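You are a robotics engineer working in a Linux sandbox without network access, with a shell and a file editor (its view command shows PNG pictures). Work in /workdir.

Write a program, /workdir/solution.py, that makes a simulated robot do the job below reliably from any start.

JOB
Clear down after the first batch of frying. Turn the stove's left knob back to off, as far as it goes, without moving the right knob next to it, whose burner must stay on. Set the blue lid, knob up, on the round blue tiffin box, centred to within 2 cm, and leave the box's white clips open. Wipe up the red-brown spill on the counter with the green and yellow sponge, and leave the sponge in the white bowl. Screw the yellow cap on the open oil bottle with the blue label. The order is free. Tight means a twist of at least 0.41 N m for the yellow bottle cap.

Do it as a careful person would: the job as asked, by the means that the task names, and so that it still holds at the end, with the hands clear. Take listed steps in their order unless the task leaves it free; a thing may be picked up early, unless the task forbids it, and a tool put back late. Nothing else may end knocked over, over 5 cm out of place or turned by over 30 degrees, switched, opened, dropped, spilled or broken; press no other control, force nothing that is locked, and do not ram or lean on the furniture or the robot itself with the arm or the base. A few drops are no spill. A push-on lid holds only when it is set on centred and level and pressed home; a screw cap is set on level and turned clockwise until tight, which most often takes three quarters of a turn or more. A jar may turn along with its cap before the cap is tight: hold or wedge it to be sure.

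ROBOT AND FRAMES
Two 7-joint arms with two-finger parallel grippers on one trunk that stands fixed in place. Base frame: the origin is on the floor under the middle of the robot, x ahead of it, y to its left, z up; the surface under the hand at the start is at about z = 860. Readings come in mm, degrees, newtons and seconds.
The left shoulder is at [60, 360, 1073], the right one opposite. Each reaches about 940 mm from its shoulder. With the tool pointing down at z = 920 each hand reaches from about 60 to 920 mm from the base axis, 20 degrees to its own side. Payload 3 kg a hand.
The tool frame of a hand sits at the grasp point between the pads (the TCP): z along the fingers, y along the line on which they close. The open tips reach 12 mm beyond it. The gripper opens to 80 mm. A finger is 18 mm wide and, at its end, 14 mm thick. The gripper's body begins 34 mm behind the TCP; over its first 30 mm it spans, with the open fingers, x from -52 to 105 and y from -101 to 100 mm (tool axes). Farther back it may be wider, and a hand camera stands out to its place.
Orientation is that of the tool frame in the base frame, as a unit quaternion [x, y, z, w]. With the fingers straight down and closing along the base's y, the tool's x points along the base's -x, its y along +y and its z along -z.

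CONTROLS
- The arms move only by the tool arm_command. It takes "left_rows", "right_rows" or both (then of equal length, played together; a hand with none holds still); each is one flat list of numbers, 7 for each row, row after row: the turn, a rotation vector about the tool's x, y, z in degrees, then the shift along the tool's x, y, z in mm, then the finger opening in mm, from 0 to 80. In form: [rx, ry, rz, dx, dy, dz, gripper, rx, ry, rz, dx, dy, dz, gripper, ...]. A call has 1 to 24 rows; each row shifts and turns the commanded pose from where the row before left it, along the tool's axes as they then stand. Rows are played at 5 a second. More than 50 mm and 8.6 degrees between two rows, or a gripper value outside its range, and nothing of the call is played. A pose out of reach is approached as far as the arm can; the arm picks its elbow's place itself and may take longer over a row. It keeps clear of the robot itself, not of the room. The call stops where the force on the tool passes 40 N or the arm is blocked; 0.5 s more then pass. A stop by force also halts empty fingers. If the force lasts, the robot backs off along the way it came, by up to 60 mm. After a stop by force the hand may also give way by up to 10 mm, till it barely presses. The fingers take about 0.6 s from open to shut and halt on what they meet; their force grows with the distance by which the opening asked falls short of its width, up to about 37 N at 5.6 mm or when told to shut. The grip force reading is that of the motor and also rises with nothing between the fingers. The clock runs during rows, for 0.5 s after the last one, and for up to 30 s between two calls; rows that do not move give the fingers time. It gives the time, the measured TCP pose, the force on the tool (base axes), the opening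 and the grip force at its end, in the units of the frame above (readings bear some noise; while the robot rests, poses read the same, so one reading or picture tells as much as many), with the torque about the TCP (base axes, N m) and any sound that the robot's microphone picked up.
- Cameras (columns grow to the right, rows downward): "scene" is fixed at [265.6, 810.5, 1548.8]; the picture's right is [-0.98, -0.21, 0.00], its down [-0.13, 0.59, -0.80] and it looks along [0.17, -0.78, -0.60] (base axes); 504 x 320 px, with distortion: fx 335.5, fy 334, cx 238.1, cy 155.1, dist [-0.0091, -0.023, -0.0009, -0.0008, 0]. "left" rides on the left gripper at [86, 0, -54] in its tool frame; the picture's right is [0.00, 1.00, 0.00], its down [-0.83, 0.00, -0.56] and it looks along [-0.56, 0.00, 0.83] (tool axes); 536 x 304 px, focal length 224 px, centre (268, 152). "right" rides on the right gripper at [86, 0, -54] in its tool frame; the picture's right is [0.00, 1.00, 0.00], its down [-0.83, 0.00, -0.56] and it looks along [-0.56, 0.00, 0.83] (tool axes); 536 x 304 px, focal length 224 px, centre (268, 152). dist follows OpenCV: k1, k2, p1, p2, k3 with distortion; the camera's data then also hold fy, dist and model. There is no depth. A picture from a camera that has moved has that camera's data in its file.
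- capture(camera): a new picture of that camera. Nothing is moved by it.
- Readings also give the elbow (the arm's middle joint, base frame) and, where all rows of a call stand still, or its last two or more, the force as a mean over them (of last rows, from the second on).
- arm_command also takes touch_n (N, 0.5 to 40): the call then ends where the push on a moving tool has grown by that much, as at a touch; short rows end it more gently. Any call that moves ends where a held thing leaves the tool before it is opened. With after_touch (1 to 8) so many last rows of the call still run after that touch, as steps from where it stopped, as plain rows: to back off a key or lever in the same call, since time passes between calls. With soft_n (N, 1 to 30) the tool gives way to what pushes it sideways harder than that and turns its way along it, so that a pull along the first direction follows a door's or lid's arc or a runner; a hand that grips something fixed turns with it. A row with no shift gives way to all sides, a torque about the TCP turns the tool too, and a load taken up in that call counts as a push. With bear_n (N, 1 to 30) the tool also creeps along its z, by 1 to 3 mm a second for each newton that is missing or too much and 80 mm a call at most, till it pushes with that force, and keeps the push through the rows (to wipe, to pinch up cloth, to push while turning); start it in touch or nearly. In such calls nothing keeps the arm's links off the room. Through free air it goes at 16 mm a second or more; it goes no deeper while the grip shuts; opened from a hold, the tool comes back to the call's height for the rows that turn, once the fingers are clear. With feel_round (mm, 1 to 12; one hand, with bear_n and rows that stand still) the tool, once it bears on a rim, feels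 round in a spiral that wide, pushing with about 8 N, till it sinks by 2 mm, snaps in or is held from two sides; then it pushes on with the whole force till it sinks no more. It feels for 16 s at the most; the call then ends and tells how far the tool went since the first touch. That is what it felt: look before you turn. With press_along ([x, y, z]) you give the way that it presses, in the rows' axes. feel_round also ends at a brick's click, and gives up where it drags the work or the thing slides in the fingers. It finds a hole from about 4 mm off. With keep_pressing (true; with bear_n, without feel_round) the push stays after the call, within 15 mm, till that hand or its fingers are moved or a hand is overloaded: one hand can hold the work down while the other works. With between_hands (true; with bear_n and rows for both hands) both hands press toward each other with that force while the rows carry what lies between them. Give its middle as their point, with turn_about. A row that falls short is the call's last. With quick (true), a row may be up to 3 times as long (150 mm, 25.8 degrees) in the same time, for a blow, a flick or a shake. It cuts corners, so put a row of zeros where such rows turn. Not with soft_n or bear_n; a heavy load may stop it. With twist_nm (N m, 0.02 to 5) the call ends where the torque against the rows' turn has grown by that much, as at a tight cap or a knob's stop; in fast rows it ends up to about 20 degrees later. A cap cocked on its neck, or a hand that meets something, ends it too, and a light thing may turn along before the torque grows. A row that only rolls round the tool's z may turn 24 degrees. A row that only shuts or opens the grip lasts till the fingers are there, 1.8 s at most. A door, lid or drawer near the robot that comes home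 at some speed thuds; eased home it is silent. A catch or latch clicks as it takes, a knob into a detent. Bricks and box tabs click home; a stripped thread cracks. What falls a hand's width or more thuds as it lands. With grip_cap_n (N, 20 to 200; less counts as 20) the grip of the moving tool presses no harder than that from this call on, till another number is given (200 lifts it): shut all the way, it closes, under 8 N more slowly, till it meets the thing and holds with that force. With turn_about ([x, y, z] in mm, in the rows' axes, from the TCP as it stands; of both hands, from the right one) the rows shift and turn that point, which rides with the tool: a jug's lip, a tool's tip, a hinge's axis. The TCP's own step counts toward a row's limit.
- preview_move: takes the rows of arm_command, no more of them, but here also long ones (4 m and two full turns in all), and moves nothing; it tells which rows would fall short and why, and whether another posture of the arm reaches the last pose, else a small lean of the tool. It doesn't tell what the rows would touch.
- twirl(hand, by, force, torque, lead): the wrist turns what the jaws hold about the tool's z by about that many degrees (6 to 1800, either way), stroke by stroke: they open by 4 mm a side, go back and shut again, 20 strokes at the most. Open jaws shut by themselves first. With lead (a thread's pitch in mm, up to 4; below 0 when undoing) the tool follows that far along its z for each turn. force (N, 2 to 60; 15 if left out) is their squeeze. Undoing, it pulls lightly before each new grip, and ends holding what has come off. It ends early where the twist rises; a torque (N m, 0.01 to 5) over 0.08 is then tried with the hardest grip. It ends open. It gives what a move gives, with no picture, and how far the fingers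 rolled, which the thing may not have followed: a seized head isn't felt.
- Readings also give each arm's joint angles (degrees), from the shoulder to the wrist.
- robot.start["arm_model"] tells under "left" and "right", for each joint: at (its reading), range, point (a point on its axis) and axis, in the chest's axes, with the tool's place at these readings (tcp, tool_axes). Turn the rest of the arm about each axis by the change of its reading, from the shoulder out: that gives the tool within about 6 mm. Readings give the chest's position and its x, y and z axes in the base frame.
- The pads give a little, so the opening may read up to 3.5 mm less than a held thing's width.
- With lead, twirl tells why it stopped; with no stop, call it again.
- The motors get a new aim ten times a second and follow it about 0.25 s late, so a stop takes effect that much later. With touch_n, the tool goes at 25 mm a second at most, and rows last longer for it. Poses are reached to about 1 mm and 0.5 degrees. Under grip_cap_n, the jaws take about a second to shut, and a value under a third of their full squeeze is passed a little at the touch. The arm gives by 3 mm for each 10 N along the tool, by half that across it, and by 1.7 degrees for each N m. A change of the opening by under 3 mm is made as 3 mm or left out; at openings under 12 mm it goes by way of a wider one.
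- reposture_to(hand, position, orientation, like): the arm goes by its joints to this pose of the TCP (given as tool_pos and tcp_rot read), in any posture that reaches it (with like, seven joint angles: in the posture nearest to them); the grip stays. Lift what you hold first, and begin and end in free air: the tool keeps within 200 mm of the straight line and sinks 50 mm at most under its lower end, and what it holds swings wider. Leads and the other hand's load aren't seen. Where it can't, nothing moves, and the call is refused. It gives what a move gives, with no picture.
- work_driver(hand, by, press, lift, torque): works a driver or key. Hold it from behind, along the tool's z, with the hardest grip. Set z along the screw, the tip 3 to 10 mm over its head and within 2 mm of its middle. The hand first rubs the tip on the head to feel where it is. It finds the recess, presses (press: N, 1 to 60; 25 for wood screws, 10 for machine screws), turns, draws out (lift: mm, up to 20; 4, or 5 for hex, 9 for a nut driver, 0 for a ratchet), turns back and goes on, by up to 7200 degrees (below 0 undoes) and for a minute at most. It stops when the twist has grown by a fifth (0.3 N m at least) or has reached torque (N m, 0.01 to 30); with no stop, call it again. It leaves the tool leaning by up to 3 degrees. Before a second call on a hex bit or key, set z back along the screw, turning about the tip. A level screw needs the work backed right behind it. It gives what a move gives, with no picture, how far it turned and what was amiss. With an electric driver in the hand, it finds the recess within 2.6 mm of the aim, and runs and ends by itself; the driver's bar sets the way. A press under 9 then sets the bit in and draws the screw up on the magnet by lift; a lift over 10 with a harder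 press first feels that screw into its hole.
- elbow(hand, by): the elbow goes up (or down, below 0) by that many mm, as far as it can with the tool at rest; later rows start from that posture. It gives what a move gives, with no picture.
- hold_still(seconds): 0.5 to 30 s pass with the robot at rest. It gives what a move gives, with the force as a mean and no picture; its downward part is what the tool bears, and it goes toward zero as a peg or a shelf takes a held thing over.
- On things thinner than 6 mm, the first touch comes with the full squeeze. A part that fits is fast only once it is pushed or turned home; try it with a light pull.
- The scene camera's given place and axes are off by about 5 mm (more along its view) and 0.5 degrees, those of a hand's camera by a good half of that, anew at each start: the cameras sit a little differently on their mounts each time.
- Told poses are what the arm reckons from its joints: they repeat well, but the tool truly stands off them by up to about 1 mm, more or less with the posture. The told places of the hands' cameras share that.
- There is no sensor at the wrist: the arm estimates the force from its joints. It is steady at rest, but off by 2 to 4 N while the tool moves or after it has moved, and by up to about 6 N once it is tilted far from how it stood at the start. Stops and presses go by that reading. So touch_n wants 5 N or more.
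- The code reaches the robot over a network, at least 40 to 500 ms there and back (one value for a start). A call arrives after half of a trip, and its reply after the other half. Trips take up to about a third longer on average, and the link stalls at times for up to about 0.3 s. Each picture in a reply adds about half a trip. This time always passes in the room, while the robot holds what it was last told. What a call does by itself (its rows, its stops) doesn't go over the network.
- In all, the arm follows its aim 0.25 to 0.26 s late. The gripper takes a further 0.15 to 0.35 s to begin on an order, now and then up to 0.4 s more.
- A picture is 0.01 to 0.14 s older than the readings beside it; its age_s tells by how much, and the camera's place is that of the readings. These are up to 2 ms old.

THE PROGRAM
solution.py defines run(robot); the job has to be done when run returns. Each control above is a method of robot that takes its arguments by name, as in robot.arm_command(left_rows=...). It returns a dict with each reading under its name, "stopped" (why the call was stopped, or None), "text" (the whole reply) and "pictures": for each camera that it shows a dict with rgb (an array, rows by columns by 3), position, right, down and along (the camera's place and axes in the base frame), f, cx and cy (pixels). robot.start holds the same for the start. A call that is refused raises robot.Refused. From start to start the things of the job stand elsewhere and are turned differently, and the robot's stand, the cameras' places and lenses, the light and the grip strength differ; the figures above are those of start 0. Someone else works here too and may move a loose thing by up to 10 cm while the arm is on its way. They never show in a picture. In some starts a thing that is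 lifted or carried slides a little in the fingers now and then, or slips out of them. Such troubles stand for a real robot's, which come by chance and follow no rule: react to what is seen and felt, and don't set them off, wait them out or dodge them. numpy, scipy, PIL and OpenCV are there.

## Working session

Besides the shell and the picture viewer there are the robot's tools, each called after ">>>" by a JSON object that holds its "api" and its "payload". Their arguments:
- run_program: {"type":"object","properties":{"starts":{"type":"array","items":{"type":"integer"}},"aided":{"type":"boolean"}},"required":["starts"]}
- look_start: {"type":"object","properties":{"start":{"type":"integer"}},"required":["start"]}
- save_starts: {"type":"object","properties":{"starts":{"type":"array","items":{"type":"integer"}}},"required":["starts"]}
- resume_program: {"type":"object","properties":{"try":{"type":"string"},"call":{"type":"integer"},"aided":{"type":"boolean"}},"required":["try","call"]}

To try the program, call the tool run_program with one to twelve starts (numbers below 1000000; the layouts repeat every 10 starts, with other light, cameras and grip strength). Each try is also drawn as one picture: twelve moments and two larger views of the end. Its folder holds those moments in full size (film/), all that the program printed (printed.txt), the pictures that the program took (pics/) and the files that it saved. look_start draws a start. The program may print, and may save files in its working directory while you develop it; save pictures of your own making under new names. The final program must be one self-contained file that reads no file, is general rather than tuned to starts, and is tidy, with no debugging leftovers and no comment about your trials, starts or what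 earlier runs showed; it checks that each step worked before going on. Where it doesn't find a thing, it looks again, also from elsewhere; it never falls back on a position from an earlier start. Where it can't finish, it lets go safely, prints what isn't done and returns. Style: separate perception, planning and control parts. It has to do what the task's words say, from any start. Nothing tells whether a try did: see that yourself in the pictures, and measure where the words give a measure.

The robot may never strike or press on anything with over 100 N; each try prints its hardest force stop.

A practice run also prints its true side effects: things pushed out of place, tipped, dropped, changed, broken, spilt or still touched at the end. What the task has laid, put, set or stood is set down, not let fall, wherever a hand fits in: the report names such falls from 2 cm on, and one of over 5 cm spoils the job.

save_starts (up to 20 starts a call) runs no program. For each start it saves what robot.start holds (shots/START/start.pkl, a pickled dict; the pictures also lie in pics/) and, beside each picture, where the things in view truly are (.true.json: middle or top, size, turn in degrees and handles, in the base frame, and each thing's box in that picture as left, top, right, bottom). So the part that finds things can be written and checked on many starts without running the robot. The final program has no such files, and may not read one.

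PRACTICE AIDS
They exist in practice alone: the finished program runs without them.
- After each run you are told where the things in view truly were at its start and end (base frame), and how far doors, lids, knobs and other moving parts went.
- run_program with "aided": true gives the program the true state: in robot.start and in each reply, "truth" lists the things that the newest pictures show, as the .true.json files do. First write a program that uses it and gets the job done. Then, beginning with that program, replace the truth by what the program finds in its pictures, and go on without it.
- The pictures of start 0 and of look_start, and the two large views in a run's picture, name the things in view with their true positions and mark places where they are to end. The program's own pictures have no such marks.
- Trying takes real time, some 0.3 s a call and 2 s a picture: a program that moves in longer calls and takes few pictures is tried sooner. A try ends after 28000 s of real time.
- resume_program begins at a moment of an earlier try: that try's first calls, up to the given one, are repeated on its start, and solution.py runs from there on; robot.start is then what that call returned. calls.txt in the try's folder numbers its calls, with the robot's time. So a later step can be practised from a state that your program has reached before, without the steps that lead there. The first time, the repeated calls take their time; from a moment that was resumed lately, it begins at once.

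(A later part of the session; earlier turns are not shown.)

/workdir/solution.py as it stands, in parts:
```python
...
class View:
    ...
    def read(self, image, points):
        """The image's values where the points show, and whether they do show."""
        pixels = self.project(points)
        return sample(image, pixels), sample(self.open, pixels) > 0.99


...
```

```bash
cd /workdir; cat src/35_planner.py src/40_control.py
```

```text
# ======================================================================================
# Planning: poses for each part of the job
# ======================================================================================

Plan = namedtuple("Plan", "poses joints merit")
Load = namedtuple("Load", "name offset points")
Grip = namedtuple("Grip", "height wide shut least_gap leans")

CRUISE = 265.0            # Height of the TCP over the counter at which a hand clears everything.
HOVER, NEAR = 80.0, 32.0  # How far before a grasp the last two looks are taken.
LEAST_CLEARANCE, FAIR_MERIT, AMPLE_CLEARANCE = 5.0, 9.0, 28.0
CLUTTER_HEIGHT, CLUTTER_FRINGE = 100.0, 45.0
LID_SEAT, CAP_SEAT, NECK_TOP, SPONGE_SEAT = 81.0, 193.0, 202.5, 19.0
GRIPS = {"lid": Grip(32.0, 60.0, 0.0, 22.0, (0, 10, -10, 20, -20, 28, -28)),
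         "cap": Grip(14.5, 56.0, 0.0, 27.0, (0, 12, -12, 25, -25, 38, -38)),
         "sponge": Grip(24.0, 80.0, 32.0, 25.0, (0, 12, -12, 25, -25, 38, -38))}
SPONGE_SOLE = np.array([50.0, 26.0])  # Half the length and width of the sponge while the fingers pinch its waist.
SPONGE_BALLS = np.array([[x, y, -16, 16] for x in np.linspace(-37, 37, 7) for y in (-16, 0, 16)])
LAPS = np.array([size * np.clip(1.3 * heading(a), -1, 1) for size in (10, 20, 20) for a in range(0, 360, 45)] + [(0, 0)])


class Scene:
    """What is known of the room."""

    def __init__(self, counter):
        self.counter = counter
        self.things = {}
        self.done_with = set()
        self.ground = np.empty((0, 2))
        self.spill, self.rubbed = None, False
        self.knob = None
        self.tried = []
        self.bare_room = self.clutter_room = WORKSPACE.room(np.zeros(WORKSPACE.xy.shape[:2], bool))

    def note(self, thing):
        self.things[thing.name] = thing
        self.ground = np.vstack([self.ground, bulk(thing)[::5, :2]])

    def put_away(self, name):
        self.things.pop(name, None)
        self.done_with.add(name)

    def misgivings(self, pose):
        """How much a grasp is like those that were tried at that place before, and so did not work."""
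        return sum(max(15 - angle_between(pose.R, old.R) / 4, 0) for old in self.tried if distance(pose.p, old.p) < 20)

    def levels(self, name):
        """The heights at which a thing may stand."""
        return [self.counter] + [self.counter + LID_SEAT] * (name == "lid")

    def allows(self, thing):
        """The lid is either on the box or beside it; the box's own blue wall can pass for a lid inside it."""
        if thing.name != "lid" or thing.lean.any() or "box" not in self.things:
            return True
        return (distance(thing.p[:2], self.things["box"].p[:2]) < 90) == (thing.p[2] > self.counter + LID_SEAT / 2)


def held_as(thing, pose):
    return Load(thing.name, (thing.p - pose.p) @ pose.R, (bulk(thing) - pose.p) @ pose.R)


def slid(load, by):
    """The load after it has slid up between the fingers."""
    return Load(load.name, load.offset - by * Z, load.points - by * Z)


def load_pose(load, p, R):
    """The pose of the hand that brings the foot of its load to p."""
    return Pose(p - R @ load.offset, R)


def nearest(arms, p):
    return min(arms, key=lambda arm: distance(arm.model.shoulder, p))


def yawed(R, steps=10):
    return [turn(Z, yaw) @ R for yaw in range(0, 360, steps)]


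def thickest(stains):
    """A sample of the stains round the place where they lie thickest."""
    stains = stains[::1 + len(stains) // 150]
    near = cdist(stains, stains) < 55
    return stains[near[near.sum(1).argmax()]]


def dabbing(stains, spots, R):
    """Some of the spots for the sponge, such that each stain gets well under it. Also gives the share of the stains
    that stick out from under the first dab, and the share that all of them miss."""
    inside = (SPONGE_SOLE - np.abs((stains - spots[:, None]) @ R[:2, :2])).min(-1)
    soaked, left, dabs = np.clip(inside / 22, 0, 1), np.ones(len(stains)), []
    while not dabs or len(dabs) < 6 and (soaked * left).max() > 0.25:
        best = (soaked @ left ** 2).argmax()
        dabs.append(best)
        left = left * (1 - soaked[best])
    return spots[dabs], (inside[dabs[0]] < 4).mean(), left.mean()


def rubbing(middle, spots, R):
    """The spots that come nearest to the laps round the middle."""
    return spots[cdist(middle + LAPS @ R[:2, :2].T, spots).argmin(1)]


def knob_pose(knob, R, gap, ahead, right, up):
    """The pose that brings the front edge of the right fingertip to that place, counted from the bar's front."""
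    return Pose(knob + (ahead - BAR_STANDOFF, -right, up) - R @ (-9, -7 - gap / 2, 12), R)


class Planner:
    def __init__(self, scene):
        self.scene = scene

    def overhead(self, pose, extra=0.0):
        return Pose(at(pose.p, max(pose.p[2], self.scene.counter + CRUISE + extra)), pose.R)

    def clearance(self, balls, ignore=()):
        """Least distance between a set of balls, or each of several sets, and the things of the job."""
        return np.min([np.full(balls.shape[:-2], np.inf)]
                      + [post_clearance(balls, *post) for thing in self.scene.things.values()
                         if thing.name not in ignore for post in posts_of(thing)], axis=0)

    def clutter_clearance(self, balls):
        """Like clearance, for other things, of which neither the edge nor the height is known well."""
        beside = WORKSPACE.lookup(self.scene.clutter_room, balls) - CLUTTER_FRINGE
        return float((np.maximum(beside, balls[:, 2] - self.scene.counter - CLUTTER_HEIGHT) - balls[:, 3]).min())

    def merit(self, body, fingers, ignore, other_arm=None):
        everything = np.vstack([body, fingers])
        clear = min(self.clearance(everything, ignore), 2 * ((body[:, 2] - body[:, 3]).min() - self.scene.counter))
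        if other_arm is not None:
            clear = min(clear, (cdist(body[:, :3], other_arm[:, :3]) - body[:, 3:] - other_arm[:, 3]).min())
        if clear < LEAST_CLEARANCE:
            return -np.inf
        return min(clear, AMPLE_CLEARANCE) + 0.3 * min(self.clutter_clearance(everything) - 10, 0)

    def choose(self, arm, options, ignore=(), gap=80.0, swivels=(0, -15, 15, -30, 30, -50, 50)):
        """The best plan among options (penalty, poses): within reach, clear of things, and easy on the wrist."""
        fingers, other_arm, ranked, best = finger_balls(gap), arm.other.parked, [], None
        for penalty, poses in options:
            hands, tips = (np.vstack([placed(balls, pose) for pose in poses]) for balls in (HAND_BODY, fingers))
            ranked.append((self.merit(hands, tips, ignore) - penalty, penalty, poses, hands, tips))
        ranked.sort(key=lambda entry: -entry[0])
        for bound, penalty, poses, hands, tips in ranked:
            for rank, swivel in enumerate(swivels):
                if bound - rank <= (best.merit if best else -np.inf):
                    break
                joints = arm.model.trace(poses, swivel)
                if joints is None:
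                    continue
                strain = max(abs(q[6] - arm.model.limits[6].mean()) for q in joints) - 100
                merit = self.merit(np.vstack([hands, *map(arm.model.links, joints)]), tips, ignore, other_arm) \
                    - penalty - rank - 0.15 * max(strain, 0)
                if merit > (best.merit if best else -np.inf):
                    best = Plan(poses, joints, merit)
        return best

    def choose_loaded(self, arm, options, ignore=(), gap=None):
        """Like choose, for a hand that carries something and so keeps its elbow much as it is."""
        options = [(penalty + angle_between(arm.pose.R, poses[0].R) / 57, poses) for penalty, poses in options]
        return self.choose(arm, options, ignore, gap or GRIPS[arm.load.name].wide, arm.joints[2] * np.array([1, 0.5, 0]))

    def reach(self, arm, pose):
        return self.choose(arm, [(0, [pose])])

    def lookout(self, arm, x=370.0, outward=310.0, height=430.0, yaw=0.0):
        """A pose from which the hand's camera overlooks the counter. The first one is the arm's resting place."""
        side = np.sign(arm.model.shoulder[1])
        return self.reach(arm, Pose(np.array([x, side * outward, self.scene.counter + height]), facing(yaw, -12)))

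    def views_round(self, arm, thing):
        """Poses that show a thing from several sides, slants and heights."""
        sights = [(yaw, 0, CRUISE - 10) for yaw in (0, 270, 180, 90)] + [(0, 25, 290), (180, 25, 290), (0, -25, 290), (0, 0, 400)]
        poses = [backed(Pose(thing.p, facing(yaw, pitch)), back) for yaw, pitch, back in sights]
        return sorted(filter(None, (self.reach(arm, pose) for pose in poses)), key=lambda plan: -plan.joints[0][6])

    def views_of_sides(self, arm, thing):
        """Poses round a thing from which the camera looks in at its sides."""
        poses = [Pose(thing.p + at(-130 * heading(yaw), CRUISE), facing(yaw, pitch))
                 for yaw, pitch in zip(range(0, 360, 40), itertools.cycle((0, 12)))]
        return sorted(filter(None, (self.reach(arm, pose) for pose in poses)), key=lambda plan: -plan.joints[0][6])

    def view_over(self, arm, thing):
        """A pose from which the camera looks down on a thing."""
        return self.choose(arm, [(abs(yaw) / 30 + abs(pitch + 10), [Pose(thing.p + CRUISE * Z, facing(yaw, pitch))])
                                 for yaw in range(-60, 61, 30) for pitch in (-10, 0, 10)])

    def carry(self, arm, pose, joints):
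        """The way to a pose for a hand with a load, as low as the things on the counter allow."""
        start, load = arm.pose, specks(arm.load.points[::2])
        count = 2 + int(max(distance(start.p[:2], pose.p[:2]) / 25, np.abs(joints - arm.joints).max() / 7))
        postures = [arm.joints + t * (joints - arm.joints) for t in np.linspace(0, 1, count)]
        reached = [arm.model.forward(q)[0] for q in postures]
        axes = [start.R] + [r.R for r in reached[1:-1]] + [pose.R]
        for z in np.arange(min(start.p[2], pose.p[2]), self.scene.counter + CRUISE + 60, 20):
            way = [Pose(at(p, z), R) for p, R in zip(np.linspace(start.p, pose.p, count), axes)]
            balls = np.vstack([np.vstack([placed(np.vstack([HAND_BODY, load]), step),
                                          arm.model.links(q) + np.r_[step.p - r.p, 0]])
                               for step, q, r in zip(way, postures, reached)])
            if min(self.clearance(balls), self.clutter_clearance(balls) + 20) > 20:
                break
        return way + [pose]

    def stand_by(self, arm):
        """Where a hand with a load is out of the other's way."""
        place = np.array([400.0, 330.0 * np.sign(arm.model.shoulder[1]), self.scene.counter + CRUISE + 40])
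        return self.choose_loaded(arm, [(0, [Pose(place, R)]) for R in yawed(arm.pose.R)])

    def grasp(self, arm, thing, upright):
        """From the thing's top: overhead, hovering, near and round it."""
        grip, tip = GRIPS[thing.name], tipping(thing)
        yaws = (thing.yaw, thing.yaw + 180) if thing.name == "sponge" else range(0, 360, 10)
        options = []
        for yaw, pitch in itertools.product(yaws, (0,) if upright else grip.leans):
            R = facing(yaw, pitch)
            pose = backed(Pose(thing.p + (grip.height - 4 + 0.08 * abs(pitch)) * tip @ Z, tip @ R), 4)
            hover = backed(pose, HOVER)
            options.append((0.5 * abs(pitch) + abs(wrap(yaw)) / 90 + self.scene.misgivings(pose),
                            [self.overhead(Pose(hover.p, R)), hover, backed(pose, NEAR), pose]))
        return self.choose(arm, options, (thing.name,), grip.wide)

    def helper(self, arm, thing, upright):
        """The arm that had better set a thing on a freer spot before this one grasps it; None if there is no need."""
        direct = self.grasp(arm, thing, upright)
        if direct and direct.merit > FAIR_MERIT:
            return None
        ways = [(direct.merit + 6, None)] if direct else []
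        ways += [(plan.merit, helper) for helper in (arm, arm.other) if (plan := self.grasp(helper, thing, False))]
        return max(ways, key=lambda way: way[0], default=(0, None))[1]

    def put(self, arm, foot, ignore=(), hover=40.0):
        """To set the load down at foot, from above."""
        poses = [load_pose(arm.load, foot, R) for R in yawed(arm.pose.R)]
        return self.choose_loaded(arm, [(0, [shifted(pose, hover * Z), pose]) for pose in poses], ignore)

    def put_in_bowl(self, arm, bowl):
        """Like put, but the hand may lean to reach, and its body stays over the rim."""
        options = []
        for R, lean in itertools.product(yawed(arm.pose.R), (0, 10, -10, 20, -20, 28, -28)):
            pose = load_pose(arm.load, bowl.p + SPONGE_SEAT * Z, R @ turn(Y, lean))
            body = placed(HAND_BODY, pose)
            pose = shifted(pose, max(0, bowl.p[2] + height_of("bowl") + 6 - (body[:, 2] - body[:, 3]).min()) * Z)
            options.append((0.3 * abs(lean), [shifted(pose, 95 * Z), pose]))
        return self.choose_loaded(arm, options, ("bowl",))

    def put_aside(self, arm, taker):
        """To set the load on a bare spot among the things of the job, where the taker can grasp it upright."""
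        scene, name, best = self.scene, arm.load.name, None
        radius = radius_of(name)
        ground = cv2.convexHull(scene.ground.astype(np.float32))
        spots = [at(xy, scene.counter) for xy in WORKSPACE.xy[::7, ::7][scene.bare_room[::7, ::7] > radius + 12]
                 if cv2.pointPolygonTest(ground, tuple(xy), True) > radius]
        spots = [spot for spot in spots if self.clearance(np.array([[*spot, radius]])) > 25
                 and self.clearance(np.array([[*(spot + 60 * Z), 60]])) > 25]
        for spot in sorted(spots, key=lambda spot: distance(spot[:2], arm.pose.p[:2]))[:60]:
            plan = self.put(arm, spot)
            again = plan and self.grasp(taker, Thing(name, spot, bearing(plan.poses[-1].R[:, 0])), True)
            if again and (not best or min(plan.merit, again.merit) > best.merit):
                best = plan._replace(merit=min(plan.merit, again.merit))
                if best.merit > AMPLE_CLEARANCE - 9:
                    break
        return best

    def wipe(self, arm, stains):
        """Over the landing place, on each dab and along the laps; an empty hand is tried as if it held the sponge.

        The soft sponge may brush things and slip under the tip of a clip. It comes down and goes up at the landing
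        place, where no clip is over it."""
        stains, level = thickest(stains), Pose(GRIPS["sponge"].height * Z, facing())
        load = arm.load or held_as(Thing("sponge", np.zeros(3), 0.0), level)
        middle, hand = at(stains.mean(0), self.scene.counter), np.vstack([HAND_BODY, finger_balls(40)])
        grid = Chart((-55, -55), (56, 56), 5.0).xy.reshape(-1, 2)
        grid = grid[np.argsort(np.linalg.norm(grid, axis=1))]
        shifts = np.pad(grid, ((0, 0), (0, 2)))[:, None]
        options = []
        for R in yawed(level.R, 15):
            pose = load_pose(load, middle, R)
            room, sponge_room = (self.clearance(balls + shifts, ("sponge",))
                                 for balls in (placed(hand, pose), placed(SPONGE_BALLS, Pose(middle, R))))
            to_wipe, to_land = (grid[(room > 8) & (sponge_room > least)] for least in (-7, 7))
            if len(to_land):
                dabs, sticking_out, missed = dabbing(stains - middle[:2], to_wipe, R)
                spots = (to_land[cdist(dabs[:1], to_land).argmin()], *dabs, *rubbing(dabs.mean(0), to_wipe, R))
                landing, *poses = (shifted(pose, at(spot, 0)) for spot in spots)
                if missed < 0.8:
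                    options.append((50 * sticking_out + 80 * missed, [shifted(landing, 45 * Z), *poses]))
        if arm.load:
            return self.choose_loaded(arm, options, gap=40)
        return self.choose(arm, options, ("sponge",), 40, (0,))

    def wiper(self, arms, stains):
        """The arm that gets at the stains best, with the least setting aside of the sponge; None if neither does."""
        sponge, bowl = self.scene.things["sponge"], self.scene.things["bowl"]
        worth = {arm: plan.merit - 8 * (bool(self.helper(arm, sponge, True)) + (arm is not nearest(arms, bowl.p)))
                 for arm in arms if (plan := self.wipe(arm, stains))}
        return max(worth, key=worth.get, default=None)

    def hold_bottle(self, arm, bottle):
        """From the arm's own side, nearly level and with the camera on top."""
        inward = -90 * np.sign(arm.model.shoulder[1])
        options = []
        for off in range(-45, 46, 5):
            pose = backed(Pose(bottle.p + 103 * Z, facing(inward + off, 85, 180)), 6)
            before = backed(pose, 100)
            options.append((abs(off) / 15 + self.scene.misgivings(pose),
                            [self.overhead(before, 60), before, backed(pose, 58), pose]))
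        return self.choose(arm, options, ("bottle",))

    def knob(self, arm, knob):
        """Overhead, before the panel, and at the ends of the finger's way round the bar; and the opening for it."""
        plans = []
        for gap in (80, 55, 35):
            options = []
            for yaw, pitch in itertools.product((0, -4, 5, 10), (42, 46, 38)):
                R = facing(yaw, pitch)
                before = knob_pose(knob, R, gap, -95, 10, 60)
                way = [knob_pose(knob, R, gap, *place) for place in ((-14, 0, 0), (4, -14, 10), (4, 16, -3))]
                options.append((abs(yaw) / 2 + abs(pitch - 42) + (80 - gap) / 15, [self.overhead(before, -20), before, *way]))
            plans.append((self.choose(arm, options, gap=gap, swivels=(-15, -5, -25, 5, 20)), gap))
        return max(plans, key=lambda entry: entry[0].merit if entry[0] else -np.inf)
# ======================================================================================
# Control
# ======================================================================================

class Trouble(Exception):
    """A step did not go as planned."""


class Link:
    """The robot and its latest readings."""

    def __init__(self, robot):
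        self.robot, self.readings = robot, robot.start

    def call(self, control, **arguments):
        try:
            self.readings = getattr(self.robot, control)(**arguments)
        except self.robot.Refused as refusal:
            raise Trouble(f"{control} was refused: {refusal}") from refusal
        return self.readings

    def picture(self, camera):
        return self.robot.capture(camera=camera)["pictures"][camera]


class Arm:
    ROWS_PER_CALL, TURN_PER_ROW = 24, 8.0

    def __init__(self, link, hand):
        self.link, self.hand = link, hand
        self.model = ArmModel(link.robot.start, hand)
        self.aim, self.opening = self.pose, 80.0
        self.mount = np.zeros(6)
        self.load = None
        self.way_out = None
        self.other = None
        self.parked = None

    def reading(self, name):
        return self.link.readings[f"{self.hand}_{name}"]

    @property
    def pose(self):
        return Pose(np.array(self.reading("tool_pos"), float), Rotation.from_quat(self.reading("tcp_rot")).as_matrix())

    @property
    def joints(self):
        return np.array(self.reading("joint angles"), float)

    @property
    def gap(self):
        return self.reading("finger_gap")

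    def park(self):
        """Marks the room that the arm now takes up as the room that the other one has to keep out of."""
        self.parked = np.vstack([self.model.links(self.joints), placed(HAND_BODY, self.pose)])

    def holds(self, name):
        return GRIPS[name].least_gap < self.gap < 50 and self.reading("finger_force") > 2.5

    def view(self, of_load=False):
        covers = finger_hulls(self.gap) + ([self.load.points * (1.08, 1.08, 1.25)] if self.load and not of_load else [])
        pose = self.pose
        return View(self.link.picture(self.hand), self.mount, [cover @ pose.R.T + pose.p for cover in covers])

    def rows_through(self, poses, step):
        """Rows from the commanded pose through these, each with the pose that it leads to."""
        now, rows = self.aim, []
        for pose in poses:
            spin = Rotation.from_matrix(now.R.T @ pose.R).as_rotvec(degrees=True)
            count = max(1, int(np.ceil(max(distance(pose.p, now.p) / step, np.linalg.norm(spin) / self.TURN_PER_ROW))))
            shift, rotation = (pose.p - now.p) / count, Rotation.from_rotvec(spin / count, degrees=True).as_matrix()
            for _ in range(count):
                row = [*(spin / count), *(shift @ now.R), self.opening]
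                now = Pose(now.p + shift, now.R @ rotation)
                rows.append((row, now))
        return rows

    def play(self, poses, step, retries=4, **options):
        """Goes through the poses; tells whether it was stopped on the way."""
        rows = self.rows_through(poses, step)
        for first in range(0, len(rows), self.ROWS_PER_CALL):
            batch = rows[first:first + self.ROWS_PER_CALL]
            reply = self.link.call("arm_command", **options,
                                   **{f"{self.hand}_rows": [float(value) for row, _ in batch for value in row]})
            self.aim = batch[-1][1]
            astray = distance(self.aim.p, self.pose.p) > (15 if "bear_n" in options else 8)
            if reply["stopped"] or astray:
                break
        if reply["stopped"] or "bear_n" in options or distance(self.aim.p, self.pose.p) > 2:
            self.aim = self.pose
        if self.load and not self.holds(self.load.name):
            name, self.load = self.load.name, None
            raise Trouble(f"the {name} slipped out of the {self.hand} hand")
        # A soft load that settles in the fingers can pass for one that has left them.
        alarm = re.search(r"row (\d+).*left the tool", str(reply["stopped"]))
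        if alarm and self.load and retries:
            rest = rows[first + min(int(alarm.group(1)), len(batch)) - 1:]
            return self.play([pose for _, pose in rest], step, retries - 1, **options)
        return bool(reply["stopped"]) or astray

    def move(self, *poses, step=None):
        """Goes through the poses in free air."""
        stopped = self.play(poses, step or (25 if self.load else 40))
        if stopped and distance(self.pose.p, poses[-1].p) > 8:
            raise Trouble(f"the {self.hand} hand was stopped short: {self.link.readings['stopped'] or 'out of reach'}")

    def settle(self, pose, step=20):
        """Goes to a pose and takes out what error is left."""
        self.move(pose, step=step)
        if distance(self.pose.p, pose.p) > 0.9:
            self.aim = self.pose
            self.move(pose)

    def touch(self, pose, step, force=6.0):
        """Goes toward a pose until it meets something; tells whether it did."""
        return self.play([pose], step, touch_n=force)

    def stay(self, rows, **options):
        return self.play([self.aim] * rows, 1.0, **options)

    def grip(self, opening, most=200.0):
        self.opening = opening
        self.stay(1, grip_cap_n=most)

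    def release(self, opening):
        self.load = None
        self.grip(opening)

    def travel(self, pose, joints):
        """Goes by the joints to a pose high over the counter, in the planned posture."""
        self.link.call("reposture_to", hand=self.hand, position=pose.p.tolist(), like=joints.tolist(),
                       orientation=Rotation.from_matrix(pose.R).as_quat().tolist())
        arrived = distance(self.pose.p, pose.p) < 8
        self.aim = pose if arrived else self.pose
        if not arrived:
            raise Trouble(f"the {self.hand} hand did not get to where it was sent")

    def twirl(self, degrees, lead, torque):
        """Turns what is between the fingers. Gives how far they rolled and whether the torque was reached."""
        self.load = None
        text = self.link.call("twirl", hand=self.hand, by=degrees, force=20, lead=lead, torque=torque)["text"]
        self.aim, self.opening = self.pose, float(np.clip(self.gap, 0, 80))
        rolled = re.search(r"fingers rolled: (-?[\d.]+)", text)
        return abs(float(rolled.group(1))) if rolled else 0.0, "rose to the torque" in text
```

```bash
cd /workdir; cat src/50_job.py
```

```text
# ======================================================================================
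# The job: looking, fetching and setting down
# ======================================================================================

COUNTER_HEIGHT = 860.0
# Further places to look from: ahead, out to the arm's side, height over the counter, and yaw.
LOOKOUTS = [(330, 60, 340, 0), (580, 240, 340, 0), (330, 470, 340, 0), (520, 20, 340, 40), (420, 200, 340, -40)]


class Worker:
    def __init__(self, robot):
        link = Link(robot)
        self.arms = [Arm(link, hand) for hand in HANDS]
        self.arms[0].other, self.arms[1].other = self.arms[::-1]
        self.scene = Scene(COUNTER_HEIGHT)
        self.planner = Planner(self.scene)

    def upper_first(self):
        return sorted(self.arms, key=lambda arm: -arm.pose.p[2])

    def rise(self, arm):
        if arm.way_out:
            pose, arm.way_out = arm.way_out, None
            arm.move(pose, step=15)
        if self.planner.overhead(arm.pose).p[2] > arm.pose.p[2] + 35:
            arm.move(self.planner.overhead(arm.aim))

    def go(self, arm, plan):
        """Brings the hand to the first pose of a plan."""
        if plan is None:
            raise Trouble(f"the {arm.hand} hand has no clear way there")
        pose, joints = plan.poses[0], plan.joints[0]
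        if arm.load:
            arm.move(*self.planner.carry(arm, pose, joints))
        elif distance(arm.pose.p, pose.p) > 3 or np.abs(arm.joints - joints).max() > 4:
            self.rise(arm)
            arm.travel(pose, joints)

    def rest(self, arm):
        self.go(arm, self.planner.stand_by(arm) if arm.load else self.planner.lookout(arm))
        arm.park()

    def recognise(self, views, wanted=(), **options):
        """Notes the things that the views show. Gives the sightings of the wanted ones."""
        elsewhere = self.scene.done_with | {arm.load.name for arm in self.arms if arm.load}
        sightings = {}
        for name in SHAPES:
            known = self.scene.things.get(name)
            if name in elsewhere or not (known or name in wanted):
                continue
            if known and known.lean.any():
                found = filter(None, (fit(view, known, **options) for view in views))
            else:
                found = [seen for z in self.scene.levels(name)
                         for seen in find(views, name, z, known and known._replace(p=at(known.p, z)), **options)]
            best = best_of(seen for seen in found if self.scene.allows(seen.thing))
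            if best and name in wanted:
                sightings[name] = best
            if best and (name in wanted or best.support > 0.7 and distance(best.thing.p, known.p) > 15):
                self.scene.note(best.thing._replace(yaw=clip_bearing(views, best.thing)) if name == "box" else best.thing)
        return sightings

    def look(self, arm, name):
        return self.recognise([arm.view()], [name], least_shown=0.3).get(name)

    def views_from(self, arm, plans):
        """Takes a picture from the pose of each plan, and goes back to rest."""
        views = []
        for plan in plans:
            self.go(arm, plan)
            views.append(arm.view())
        self.rest(arm)
        return views

    def survey(self):
        """Looks over the whole counter from both resting places. Gives the views."""
        scene = self.scene
        for arm in self.upper_first():
            self.rest(arm)
        views = [arm.view() for arm in self.arms]
        self.recognise(views, SHAPES)
        things = list(scene.things.values())
        on_counter = WORKSPACE.xy[..., 0] > front_edge(views, scene.counter) + 20
        scene.bare_room = WORKSPACE.room(other_things(views, scene.counter, things) | ~on_counter)
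        scene.clutter_room = WORKSPACE.room(other_things(views, scene.counter + CLUTTER_HEIGHT - 15, things) & on_counter)
        return views

    def search(self, detect, what):
        """Looks from place after place until detect finds what it is after in the views taken so far."""
        views = self.survey()
        for lookout, arm in itertools.product(LOOKOUTS, self.arms):
            found = detect(views)
            if found is not None:
                return found
            plan = self.planner.lookout(arm, *lookout)
            if plan and not arm.load:
                views += self.views_from(arm, [plan])
        raise Trouble(f"the {what} is not to be seen")

    def locate(self, name, afresh=False):
        if afresh:
            self.scene.things.pop(name, None)
        if name not in self.scene.things:
            self.search(lambda views: self.recognise(views[-2:], [name]).get(name), name)
        return self.scene.things[name]

    def calibrate_cameras(self):
        """Each hand looks at a round thing from several sides, which tells how its camera sits on its mount."""
        self.survey()
        for arm in (arm for arm in self.arms if not arm.mount.any()):
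            thing = min(map(self.locate, ("lid", "bowl")), key=lambda thing: distance(thing.p, arm.model.shoulder))
            sightings = [best_of(find([view], thing.name, thing.p[2], thing, any_height=True))
                         for view in self.views_from(arm, self.planner.views_round(arm, thing))]
            calibration = calibrate(list(filter(None, sightings)), self.scene.counter)
            if calibration is None:
                raise Trouble(f"the views of the {thing.name} do not agree")
            arm.mount, self.scene.counter = calibration.mount, calibration.counter
        self.scene.things.clear()

    def approach(self, arm, name, plan_for):
        """Follows a plan for a thing up to its last pose but one, looking at each and planning anew if the thing
        has been moved. Gives the last pose, set right by the last look; None if there is no plan."""
        for _ in range(5):
            thing = self.locate(name)
            plan = plan_for(thing)
            if plan is None:
                return None
            self.go(arm, plan)
            there, shift = False, np.zeros(3)
            for index, pose in enumerate(plan.poses[:-1]):
                if index:
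                    arm.settle(shifted(pose, shift), step=25)
                if index == 1:
                    arm.way_out = arm.aim
                view = arm.view()
                seen = self.recognise([view], [name], least_shown=0.3)
                now = self.scene.things[name]
                there, shift = bool(seen) or there and filling(view, now) > 0.6, now.p - thing.p
                if not is_alike(now, thing) or index and not there:
                    break
            else:
                self.scene.tried.append(plan.poses[-1])
                return shifted(plan.poses[-1], shift)
            self.rise(arm)
            if not there:
                self.scene.tried.append(plan.poses[-1])
                self.locate(name, afresh=True)
        raise Trouble(f"the {name} could not be closed in on")

    def bring(self, arm, name, plan_for):
        """Carries the load over a thing, and after it if it has been moved. Gives the plan's last pose."""
        for _ in range(4):
            thing = self.locate(name)
            plan = plan_for(thing)
            self.go(arm, plan)
            self.recognise([arm.view(), arm.other.view()], [name], least_shown=0.3)
            if distance(self.scene.things[name].p, thing.p) < 10:
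                return plan.poses[-1]
        raise Trouble(f"the {name} could not be closed in on")

    def pick(self, arm, name, upright):
        """Grasps a thing, lifts it a little and holds it level."""
        grip = GRIPS[name]
        arm.opening = grip.wide
        pose = self.approach(arm, name, lambda thing: self.planner.grasp(arm, thing, upright))
        if pose is None:
            raise Trouble(f"the {arm.hand} hand has no clear grasp on the {name}")
        arm.settle(backed(pose, NEAR))
        if arm.touch(pose, 4.0, force=10) and distance(arm.pose.p, pose.p) > 5:
            raise Trouble(f"the fingers met something before they were round the {name}")
        arm.grip(grip.shut, most=200 if name == "lid" else 25)
        if not arm.holds(name):
            raise Trouble(f"the fingers closed without the {name}")
        self.scene.tried.clear()
        thing = self.scene.things.pop(name)
        load = held_as(thing, arm.pose)
        arm.load, arm.way_out = load._replace(offset=load.offset * (1, 0, 1)), None
        arm.move(backed(arm.aim, 45), step=12)
        if thing.lean.any():
            clear = backed(arm.aim, HOVER - 45)
            arm.move(clear, Pose(at(clear.p, self.scene.counter + 180), tipping(thing).T @ clear.R))

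    def fetch(self, arm, name, upright=True):
        """Gets a thing into this hand, by way of a better spot if it is out of reach or too close to another."""
        if arm.load and arm.load.name == name:
            return
        helper = arm.other if arm.other.load else self.planner.helper(arm, self.locate(name), upright)
        if helper:
            if not helper.load:
                self.rest(helper.other)
                self.pick(helper, name, upright=False)
            self.put_aside(helper, arm)
            self.rest(arm.other)
        self.pick(arm, name, upright)

    def check_load(self, arm):
        """Measures where the load sits in the fingers by now; tells whether it looks as it should."""
        pose, load = arm.pose, arm.load
        expected = Thing(load.name, pose.p + pose.R @ load.offset, 0.0)
        seen = fit(arm.view(of_load=True), expected, any_height=True, least_shown=0.3)
        if seen:
            load = held_as(seen.thing, pose)
            arm.load = load._replace(offset=load.offset * (1, 0, 1))
        return seen is not None

    def lower(self, arm, pose):
        """Lowers the load until it bears. Gives how far above the pose that was; None if it met nothing."""
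        arm.settle(shifted(pose, 14 * Z), step=15)
        return arm.pose.p[2] - pose.p[2] if arm.touch(shifted(pose, -10 * Z), 1.5) else None

    def let_go(self, arm):
        """Opens the fingers round the load, notes where it stands and backs out."""
        pose, load = arm.pose, arm.load
        self.scene.things[load.name] = Thing(load.name, pose.p + pose.R @ load.offset, bearing(pose.R[:, 0]))
        arm.release(min(GRIPS[load.name].wide, 72))
        arm.move(backed(arm.aim, 60), step=15)

    def put_aside(self, arm, taker):
        plan = self.planner.put_aside(arm, taker)
        self.go(arm, plan)
        self.lower(arm, plan.poses[-1])
        name = arm.load.name
        self.let_go(arm)
        self.scene.things[name].p[2] = self.scene.counter

    def make_safe(self):
        """After trouble: sets down what is held, lets go of the rest and brings both hands clear."""
        for arm in self.upper_first():
            with contextlib.suppress(Trouble):
                if not arm.load:
                    arm.release(80 if arm.gap > 50 else 60)
                    self.rest(arm)
        for arm in self.arms:
            with contextlib.suppress(Trouble):
                if arm.load:
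                    self.put_aside(arm, arm)
                self.rest(arm)
```

```bash
cd /workdir; cat src/60_steps.py; cat dev/hook.py dev/build.sh
```

```text
# ======================================================================================
# The job: its steps
# ======================================================================================

CAP_TORQUE, CAP_LEAD = 0.65, 3.5
WIPING_FORCE = 6.0
ONE_DROP, FEW_DROPS = 20, 70  # In cells of the map of stains.
ATTEMPTS = 7


def find_knob(worker, arm):
    """Looks along the back of the counter for the stove's panel. Gives the views that show it."""
    scene, views = worker.scene, []
    for x, y in ((690, 200), (690, 40), (620, -100), (740, 120), (600, 330)):
        plan = worker.planner.reach(arm, Pose(np.array([x, y, scene.counter + CRUISE]), facing(0, 25)))
        if plan:
            worker.go(arm, plan)
            views.append(arm.view())
            scene.knob = find_left_knob(views[-3:], scene.counter) if len(views) > 1 else None
            if scene.knob is not None:
                return views[-3:]
    raise Trouble("the stove's knobs are not to be seen")


def sweep_bar(arm, knob, R, angle):
    """Feels for the front of the bar, then gets a fingertip behind its upper end and pushes that over and down.
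    Tells whether the knob came up against its stop."""
    def place(ahead, right, up):
        return knob_pose(knob, R, arm.opening, ahead, right, up)

    arm.settle(place(-14, 0, 0), step=12)
    if not arm.touch(place(10, 0, 0), 0.6):
        return False
    front = arm.pose.p[0] - place(0, 0, 0).p[0]
    behind_bar = 17.5 * heading(175 - angle)
    arm.move(place(front - 5, 0, 0), step=5)
    arm.settle(place(front - 5, *behind_bar), step=8)
    stopped = False
    if not (arm.touch(place(front + 3.5, *behind_bar), 2, force=10) or arm.touch(place(front + 3.5, 15, 10), 2.5, force=18)):
        end = place(front + 3.5, 15, -12)
        stopped = arm.touch(end, 1.0, force=14) or distance(arm.pose.p, end.p) > 4
    # Drawn back along the knob's axis, the finger cannot drag the bar off its stop.
    arm.play([shifted(arm.aim, -8 * X), shifted(arm.aim, 10 * Z - 18 * X)], 2)
    return stopped


def turn_knob_off(worker):
    scene, arm = worker.scene, worker.arms[0]
    worker.survey()
    views = find_knob(worker, arm)
    plan, gap = worker.planner.knob(arm, scene.knob)
    worker.go(arm, plan)
    arm.grip(gap)
    before = plan.poses[1]
    arm.move(before, step=25)
    arm.way_out, at_stop = before, False
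    for attempt in range(4):
        view = arm.view()
        knob = find_left_knob([views[0], views[-1], view, view], scene.counter, scene.knob)
        if knob is None:
            raise Trouble("the knobs do not show from close by")
        scene.knob = knob
        angle = bar_angle(view, knob)
        if at_stop and abs(angle - BAR_AT_OFF) < 7:
            return
        if attempt < 3:
            at_stop = sweep_bar(arm, knob, before.R, angle)
            arm.move(before, step=15)
    raise Trouble("the knob's bar does not point to off")


def rub(arm, over_landing, dabs, laps, lowest):
    """Dabs, so that the liquid is soaked up rather than pushed about, then rubs round.
    The sponge creeps up in the fingers as it is pressed on, so they are kept from going under lowest."""
    def press(poses):
        bearing_down = {"bear_n": WIPING_FORCE} if arm.pose.p[2] > lowest + 1.5 else {}
        arm.play([Pose(at(pose.p, max(arm.aim.p[2], lowest)), pose.R) for pose in poses], 12, **bearing_down)

    def skim_to(pose):
        arm.move(*(Pose(at(p, level + 8), pose.R) for p in (arm.aim.p, pose.p)), step=12)

    level = dabs[0].p[2]
    for dab in dabs:
        skim_to(dab)
        if arm.touch(shifted(dab, -2 * Z), 2.5, force=10) and arm.pose.p[2] > level + 4:
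            raise Trouble("the sponge met something above the counter")
        press([dab] * 8)
    for first in range(0, len(laps), 9):
        press(laps[first:first + 9])
    arm.load = slid(arm.load, max(level - 3 - arm.pose.p[2], 0))
    skim_to(over_landing)
    arm.move(over_landing, step=15)


def wipe_spill(worker):
    scene, planner = worker.scene, worker.planner

    def stains_in(views):
        return find_stains(views, scene.spill, scene.counter, scene.things.values())

    if not scene.rubbed:
        scene.spill = worker.search(lambda views: find_spill(views, scene.counter, scene.things.values()), "spill")
    stains = worker.search(stains_in, "spill")
    if not scene.rubbed and len(stains) <= FEW_DROPS:
        stains = np.array([scene.spill + size * heading(a) for size in (15, 30) for a in range(0, 360, 6)])
    for name in ("sponge", "bowl", "box"):
        worker.locate(name)
    arm = len(stains) > ONE_DROP and planner.wiper(worker.arms, stains)
    lowest = scene.counter + 15
    for _ in range(5):
        if not arm or len(stains) <= ONE_DROP:
            break
        worker.fetch(arm, "sponge")
        worker.recognise([arm.other.view()])
        plan = planner.wipe(arm, stains)
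        if plan is None or plan.poses[-1].p[2] < lowest + 4:
            break
        worker.go(arm, plan)
        scene.rubbed = True
        rub(arm, plan.poses[0], plan.poses[1:-len(LAPS)], plan.poses[-len(LAPS):], lowest)
        above, views = planner.overhead(load_pose(arm.load, at(scene.spill, scene.counter), arm.aim.R), 15), []
        for ahead in (25, -70):
            arm.move(Pose(at(arm.aim.p, above.p[2]), above.R), shifted(above, ahead * above.R[:, 0]))
            views.append(arm.view())
        stains = stains_in(views)
        if stains is None:
            stains = worker.search(stains_in, "spill")
    if len(stains) > FEW_DROPS:
        raise Trouble("stains are left on the counter")


def stow_sponge(worker):
    scene, planner = worker.scene, worker.planner
    views = [] if any(arm.load for arm in worker.arms) else worker.survey()
    arm = nearest(worker.arms, worker.locate("bowl").p)
    if not views or not lies_in_bowl(views[worker.arms.index(arm)], scene.things["bowl"]):
        worker.fetch(arm, "sponge")
        pose = worker.bring(arm, "bowl", lambda bowl: planner.put_in_bowl(arm, bowl))
        arm.move(shifted(pose, 25 * Z), step=15)
        if arm.touch(pose, 2.5) and arm.pose.p[2] > pose.p[2] + 14:
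            raise Trouble("the sponge met something above its place in the bowl")
        worker.let_go(arm)
        del scene.things["sponge"]
        arm.move(shifted(arm.aim, 80 * Z))
        if not lies_in_bowl(arm.view(), scene.things["bowl"]):
            raise Trouble("the sponge is not in the bowl")
    scene.put_away("sponge")


def seat_cap(worker, arm, bottle):
    """Sets the held cap on the neck, feeling round for it if it lands on the rim."""
    across, along = arm.other.pose.R.T[1:] * (1, 1, 0)
    for aside in (0 * along, 4.5 * along, -4.5 * along, 4.5 * across, -4.5 * across):
        worker.check_load(arm)
        seated = load_pose(arm.load, bottle.p + CAP_SEAT * Z + aside, arm.aim.R)
        arm.settle(shifted(seated, 22 * Z), step=10)
        if arm.touch(shifted(seated, -8 * Z), 1.0):
            if arm.pose.p[2] > seated.p[2] + 4.5:
                arm.stay(4, bear_n=10, feel_round=6)
            if arm.pose.p[2] < seated.p[2] + 4.5:
                return
        arm.move(Pose(at(arm.aim.p, seated.p[2] + 40), arm.aim.R), step=8)
    raise Trouble("the cap does not go onto the neck")


def screw_cap_on(worker):
    scene, planner = worker.scene, worker.planner
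    worker.survey()
    holder, arm = worker.arms
    if planner.hold_bottle(holder, worker.locate("bottle")) is None:
        holder, arm = arm, holder
    worker.fetch(arm, "cap")
    worker.rest(arm)
    holder.opening = 80
    pose = worker.approach(holder, "bottle", lambda bottle: planner.hold_bottle(holder, bottle))
    if pose is None:
        raise Trouble("there is no clear way to hold the bottle")
    bottle = scene.things["bottle"]
    holder.move(pose, step=8)
    holder.grip(0)
    if not 50 < holder.gap < 76:
        raise Trouble("the fingers closed without the bottle")
    holder.park()
    worker.go(arm, planner.put(arm, bottle.p + NECK_TOP * Z, ("bottle",), hover=40))
    seat_cap(worker, arm, bottle)
    cap = arm.pose.p + arm.pose.R @ arm.load.offset
    arm.release(48)
    arm.settle(Pose(cap + GRIPS["cap"].height * Z, arm.aim.R), step=3)
    total, tight = 0.0, False
    for _ in range(3):
        rolled, tight = arm.twirl(720, CAP_LEAD, CAP_TORQUE)
        total += rolled
        if tight:
            break
    arm.grip(60)
    arm.move(shifted(arm.aim, 60 * Z), step=15)
    # The squeezed bottle springs back, and would rock if the fingers did not stay close round it at first.
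    holder.grip(70)
    holder.grip(80)
    if not tight or total < 180:
        raise Trouble("the cap did not screw down")
    scene.put_away("cap")


def inspect_lid(worker, arm, views):
    """A lid that is close to the box, or does not show lying flat, may be leaning on it."""
    scene, box, lid = worker.scene, worker.scene.things["box"], worker.scene.things.get("lid")
    if not lid or distance(lid.p[:2], box.p[:2]) < radius_of("box") + radius_of("lid") + 20:
        views = views + worker.views_from(arm, worker.planner.views_of_sides(arm, box))
        scene.things.pop("lid", None)
        if leaning := find_leaning_lid(views, box):
            scene.note(leaning)
        else:
            worker.recognise(views, ["lid"])


def close_box(worker):
    scene, planner = worker.scene, worker.planner
    views = worker.survey()
    arm = nearest(worker.arms, worker.locate("box").p)
    inspect_lid(worker, arm, views)
    # The lid hides the box from the hand that carries it, so the box is measured first.
    worker.go(arm, planner.view_over(arm, scene.things["box"]))
    worker.look(arm, "box")
    seat = scene.things["box"].p + LID_SEAT * Z
    worker.fetch(arm, "lid", upright=False)
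    worker.go(arm, planner.put(arm, seat, ("box",), hover=110))
    worker.recognise([arm.other.view()])
    if distance(scene.things["box"].p[:2], seat[:2]) > 12:
        raise Trouble("the box has been moved")
    worker.check_load(arm)
    high = worker.lower(arm, load_pose(arm.load, seat, arm.aim.R))
    if high is None or high > 9:
        raise Trouble("the lid does not meet the box where it should")
    worker.let_go(arm)
    arm.move(shifted(arm.aim, 50 * Z))
    seen = worker.look(arm, "lid")
    if not seen or distance(seen.thing.p, seat) > 9:
        raise Trouble("the lid does not sit in the middle of the box")


STEPS = [("calibrate the hand cameras", Worker.calibrate_cameras),
         ("turn the left knob off", turn_knob_off),
         ("wipe up the spill", wipe_spill),
         ("leave the sponge in the bowl", stow_sponge),
         ("screw the cap on the oil bottle", screw_cap_on),
         ("set the lid on the box", close_box)]


def run(robot):
    worker = Worker(robot)
    for what, step in STEPS:
        for _ in range(ATTEMPTS):
            try:
                step(worker)
            except Trouble as trouble:
                print(f"Trying to {what}: {trouble}.")
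                worker.make_safe()
            else:
                print(f"Done: {what}.")
                break
        else:
            print(f"NOT DONE: {what}.")
    worker.make_safe()


# ---- development hook ----
import pickle, os, time as _time, traceback
_run, _log, _shots, _truth = run, open('log.txt', 'w'), [], {}
_NAMES = {'lid': 'tiffin lid', 'box': 'blue tiffin box', 'bottle': 'blue oil bottle', 'cap': 'yellow bottle cap', 'sponge': 'sponge', 'bowl': 'cereal bowl'}
_n = [0]
def _l(*a): print(*a, file=_log, flush=True)
def _r(v, k=1): return np.round(np.array(v, float), k).tolist()
def _see(reply):
    for t in reply.get('truth') or []: _truth[t['name']] = t
_call = Link.call
def _call2(self, control, **a):
    _n[0] += 1
    r = _call(self, control, **a); _see(r)
    h = a.get('hand') or ('left' if 'left_rows' in a else 'right')
    opts = {k: v for k, v in a.items() if k not in ('left_rows', 'right_rows', 'hand', 'position', 'orientation', 'like')}
    extra = ';'.join(l[:150] for l in r['text'].split('\n') if not l.startswith(('left_', 'right_', 'chest', 't:', 'left joints', 'right joints')))
    _l(f"{_n[0]} t{r['t']:.0f} {control[:5]} {h[0]} n{len(a.get(h + '_rows', [])) // 7}", opts or '', _r(r[h + '_tool_pos']), 'gap', r[h + '_finger_gap'], r[h + '_finger_force'], 'F', _r(r[h + '_wrist_force'], 0), 'q', [int(v) for v in r[h + '_joint angles']], extra)
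    return r
Link.call = _call2
def _picture(self, camera):
    _n[0] += 1
    r = self.robot.capture(camera=camera); _see(r)
    _shots.append(dict(n=_n[0], cam=camera, pic=r['pictures'][camera], truth=r.get('truth'), state={k: v for k, v in self.readings.items() if k not in ('pictures', 'text', 'truth', 'arm_model')}))
    _l(_n[0], 'shot', len(_shots) - 1, camera)
    return r['pictures'][camera]
Link.picture = _picture
_view = Arm.view
def _view2(self, *a, **k):
    v = _view(self, *a, **k); _shots[-1].update(mount=self.mount.copy(), load=self.load and tuple(self.load), open=v.open > 0.5); return v
Arm.view = _view2
def _err(thing):
    t = _truth.get(_NAMES[thing.name])
    if not t or 'centre' not in t: return ''
    c = np.array(t['centre'], float); c[2] = c[2] - 16 if thing.name == 'sponge' else t['foot_top_z'][0]
    return f'err {_r(thing.p - c)}'
_note = Scene.note
def _note2(self, thing):
    _l('   note', thing.name, _r(thing.p), round(thing.yaw), _r(thing.lean, 0) if thing.lean.any() else '', _err(thing)); _note(self, thing)
Scene.note = _note2
def _wrap(name, show):
    f = globals()[name]
    def g(*a, **k):
        r = f(*a, **k); _l('   ' + name, show(r)); return r
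    globals()[name] = g
_wrap('calibrate', lambda r: r and (_r(r[0], 2), _r(r[1:], 2)))
_wrap('match_panel', lambda r: (round(float(r[0]), 2), r[1]))
_wrap('bar_angle', str)
_wrap('find_leaning_lid', lambda r: r and (_r(r.p), _r(r.lean), _truth.get('tiffin lid', {}).get('centre')))
_wrap('find_spill', str)
_wrap('find_stains', lambda r: r if r is None else (len(r), _r(r.mean(0)) if len(r) else ''))
_wrap('lies_in_bowl', str)
_check = Worker.check_load
def _check2(self, arm):
    old = arm.load.offset; r = _check(self, arm); p = arm.pose
    _l('   check_load', r, _r(old), '->', _r(arm.load.offset), _err(Thing(arm.load.name, p.p + p.R @ arm.load.offset, 0))); return r
Worker.check_load = _check2
_go = Worker.go
def _go2(self, arm, plan):
    if plan: _l('   go', arm.hand, 'merit %.0f' % plan.merit, _r(plan.poses[-1].p), 'yaw %.0f tilt %.0f' % (wrap(bearing(plan.poses[-1].R[:, 1]) - 90), np.degrees(np.arccos(np.clip(-plan.poses[-1].R[2, 2], -1, 1)))), [int(v) for v in plan.joints[0]])
    return _go(self, arm, plan)
Worker.go = _go2
_travel = Arm.travel
def _travel2(self, pose, joints):
    P = _W[0].planner; q0 = self.joints
    c = min(P.clearance(np.vstack([placed(np.vstack([HAND_BODY, finger_balls(80)]), self.model.forward(q)[0]), self.model.links(q)])) for q in np.linspace(q0, joints, 15))
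    if c < 35: _l('   TRAVEL clearance %.0f' % c)
    return _travel(self, pose, joints)
Arm.travel = _travel2
_W = []
def _step(what, f):
    def g(w):
        _W[:] = [w]
        _l('=====', what, 'after call', _n[0], 'mounts', [_r(a.mount, 2) for a in w.arms], 'counter', _r(w.scene.counter))
        if _MOUNTS is not None and what.startswith('calib'):
            w.arms[0].mount, w.arms[1].mount = np.array(_MOUNTS[min(_MOUNTS, key=lambda t: abs(t - w.arms[0].link.readings['t']))] if isinstance(_MOUNTS, dict) else _MOUNTS); return
        try: f(w)
        except Trouble as t: _l('TROUBLE', t); raise
    return what, g
_MOUNTS, _ONLY, _FIRST = None, None, 0
def run(robot):
    _see(robot.start); _n[0] = _FIRST
    if 'arm_model' not in robot.start: robot.start['arm_model'] = _MODEL
    STEPS[:] = [_step(*s) for i, s in enumerate(STEPS) if _ONLY is None or i in _ONLY]
    t = _time.process_time()
    try: _run(robot)
    except Exception: traceback.print_exc(file=_log); print(traceback.format_exc()[-700:])
    finally:
        pickle.dump(_shots, open('shots.pkl', 'wb')); _log.flush(); print('calls', _n[0], 'cpu %.0f' % (_time.process_time() - t))
_DROP = None
_rows_through = Arm.rows_through
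def _rows2(self, poses, step):
    global _DROP
    rows = _rows_through(self, poses, step)
    if _DROP and self.load and self.load.name == 'lid' and 'box' in _W[0].scene.things and len(rows) > 10:
        box = _W[0].scene.things['box'].p
        d = _DROP[int(self.link.robot.start['pictures']['left']['rgb'].astype(int).sum()) % len(_DROP)] if 'pictures' in self.link.robot.start else _DROP[0]
        k = next(i for i, (_, p) in enumerate(rows) if distance(p.p[:2], box[:2]) < d + 35)
        rows = rows[:k + 3]
        for row, _ in rows[k:]: row[6] = 60.0
        _DROP = None; _l('DROP at', d, _r(rows[k][1].p)); print('drop at', d)
    return rows
Arm.rows_through = _rows2
cd /workdir; cat src/*.py dev/hook.py > solution.py
python - "$@" <<'P' >> solution.py
import sys,pickle
print('_MODEL =',repr(pickle.load(open('shots/0/start.pkl','rb'))['arm_model']))
for a in sys.argv[1:]: print(a)
P
python -m pyflakes solution.py 2>/dev/null | head; python -c "import ast;ast.parse(open('/workdir/solution.py').read())"
```

```bash
cd /workdir; cp -r src src_v047; for f in src/*.py; do tail -c 3 $f | xxd | head -1; done; cat src/*.py > solution.py; python -m pyflakes solution.py; grep -n -B3 '^# =====' solution.py | grep -c . ; awk 'length>125' solution.py | wc -l; grep -n -B3 "^# Control" solution.py; grep -n -B3 "^# The job: its" solution.py
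```

```text
76
2
1065-            plans.append((self.choose(arm, options, gap=gap, swivels=(-15, -5, -25, 5, 20)), gap))
1066-        return max(plans, key=lambda entry: entry[0].merit if entry[0] else -np.inf)
1067-# ======================================================================================
1068:# Control
1451-
1452-
1453-# ======================================================================================
1454:# The job: its stepsbash: xxd: command not found
bash: xxd: command not found
bash: xxd: command not found
bash: xxd: command not found
bash: xxd: command not found
bash: xxd: command not found
bash: xxd: command not found
bash: xxd: command not found
bash: xxd: command not found
bash: xxd: command not found
bash: xxd: command not found
bash: xxd: command not found
python3.13: No module named pyflakes
```

```bash
cd /workdir; printf '\n\n' >> src/35_planner.py; cat src/*.py > solution.py; cat > dev/lint.py <<'E'
import ast,re,sys,builtins,symtable
src=open('/workdir/solution.py').read(); tree=ast.parse(src)
names=set()
for n in ast.walk(tree):
    if isinstance(n,(ast.FunctionDef,ast.ClassDef)): names.add(n.name)
for n in tree.body:
    if isinstance(n,ast.Assign):
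        for t in n.targets:
            for x in ast.walk(t):
                if isinstance(x,ast.Name): names.add(x.id)
    if isinstance(n,(ast.Import,ast.ImportFrom)):
        for a in n.names: names.add(a.asname or a.name)
for k in sorted(names):
    if len(re.findall(r'\b'+k+r'\b',src))<2 and k not in('run',): print('unused',k)
# undefined globals, unused locals
top=symtable.symtable(src,'s','exec'); G={s.get_name() for s in top.get_symbols() if s.is_assigned() or s.is_imported() or s.is_namespace()}
def walk(t):
    for s in t.get_symbols():
        if s.is_global() and s.is_referenced() and s.get_name() not in G and not hasattr(builtins,s.get_name()): print('undefined',s.get_name(),'in',t.get_name())
    for c in t.get_children(): walk(c)
walk(top)
for f in ast.walk(tree):
    if isinstance(f,ast.FunctionDef):
        loads={x.id for x in ast.walk(f) if isinstance(x,ast.Name) and isinstance(x.ctx,ast.Load)}
        stores={x.id for x in ast.walk(f) if isinstance(x,ast.Name) and isinstance(x.ctx,ast.Store)}|{a.arg for a in f.args.args}
        for k in stores-loads-{'_','self'}: print('unused local',k,'in',f.name)
attrs={x.attr for x in ast.walk(tree) if isinstance(x,ast.Attribute) and isinstance(x.ctx,ast.Store)}
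used={x.attr for x in ast.walk(tree) if isinstance(x,ast.Attribute) and isinstance(x.ctx,ast.Load)}
print('attrs never read',attrs-used)
for i,l in enumerate(src.split('\n'),1):
    if len(l)>125: print('long',i,len(l))
E
python dev/lint.py; tail -5 solution.py | cat -A | tail -3
```

```text
attrs never read set()
long 919 130
long 1064 126
        else:$
            print(f"NOT DONE: {what}.")$
    worker.make_safe()$
```

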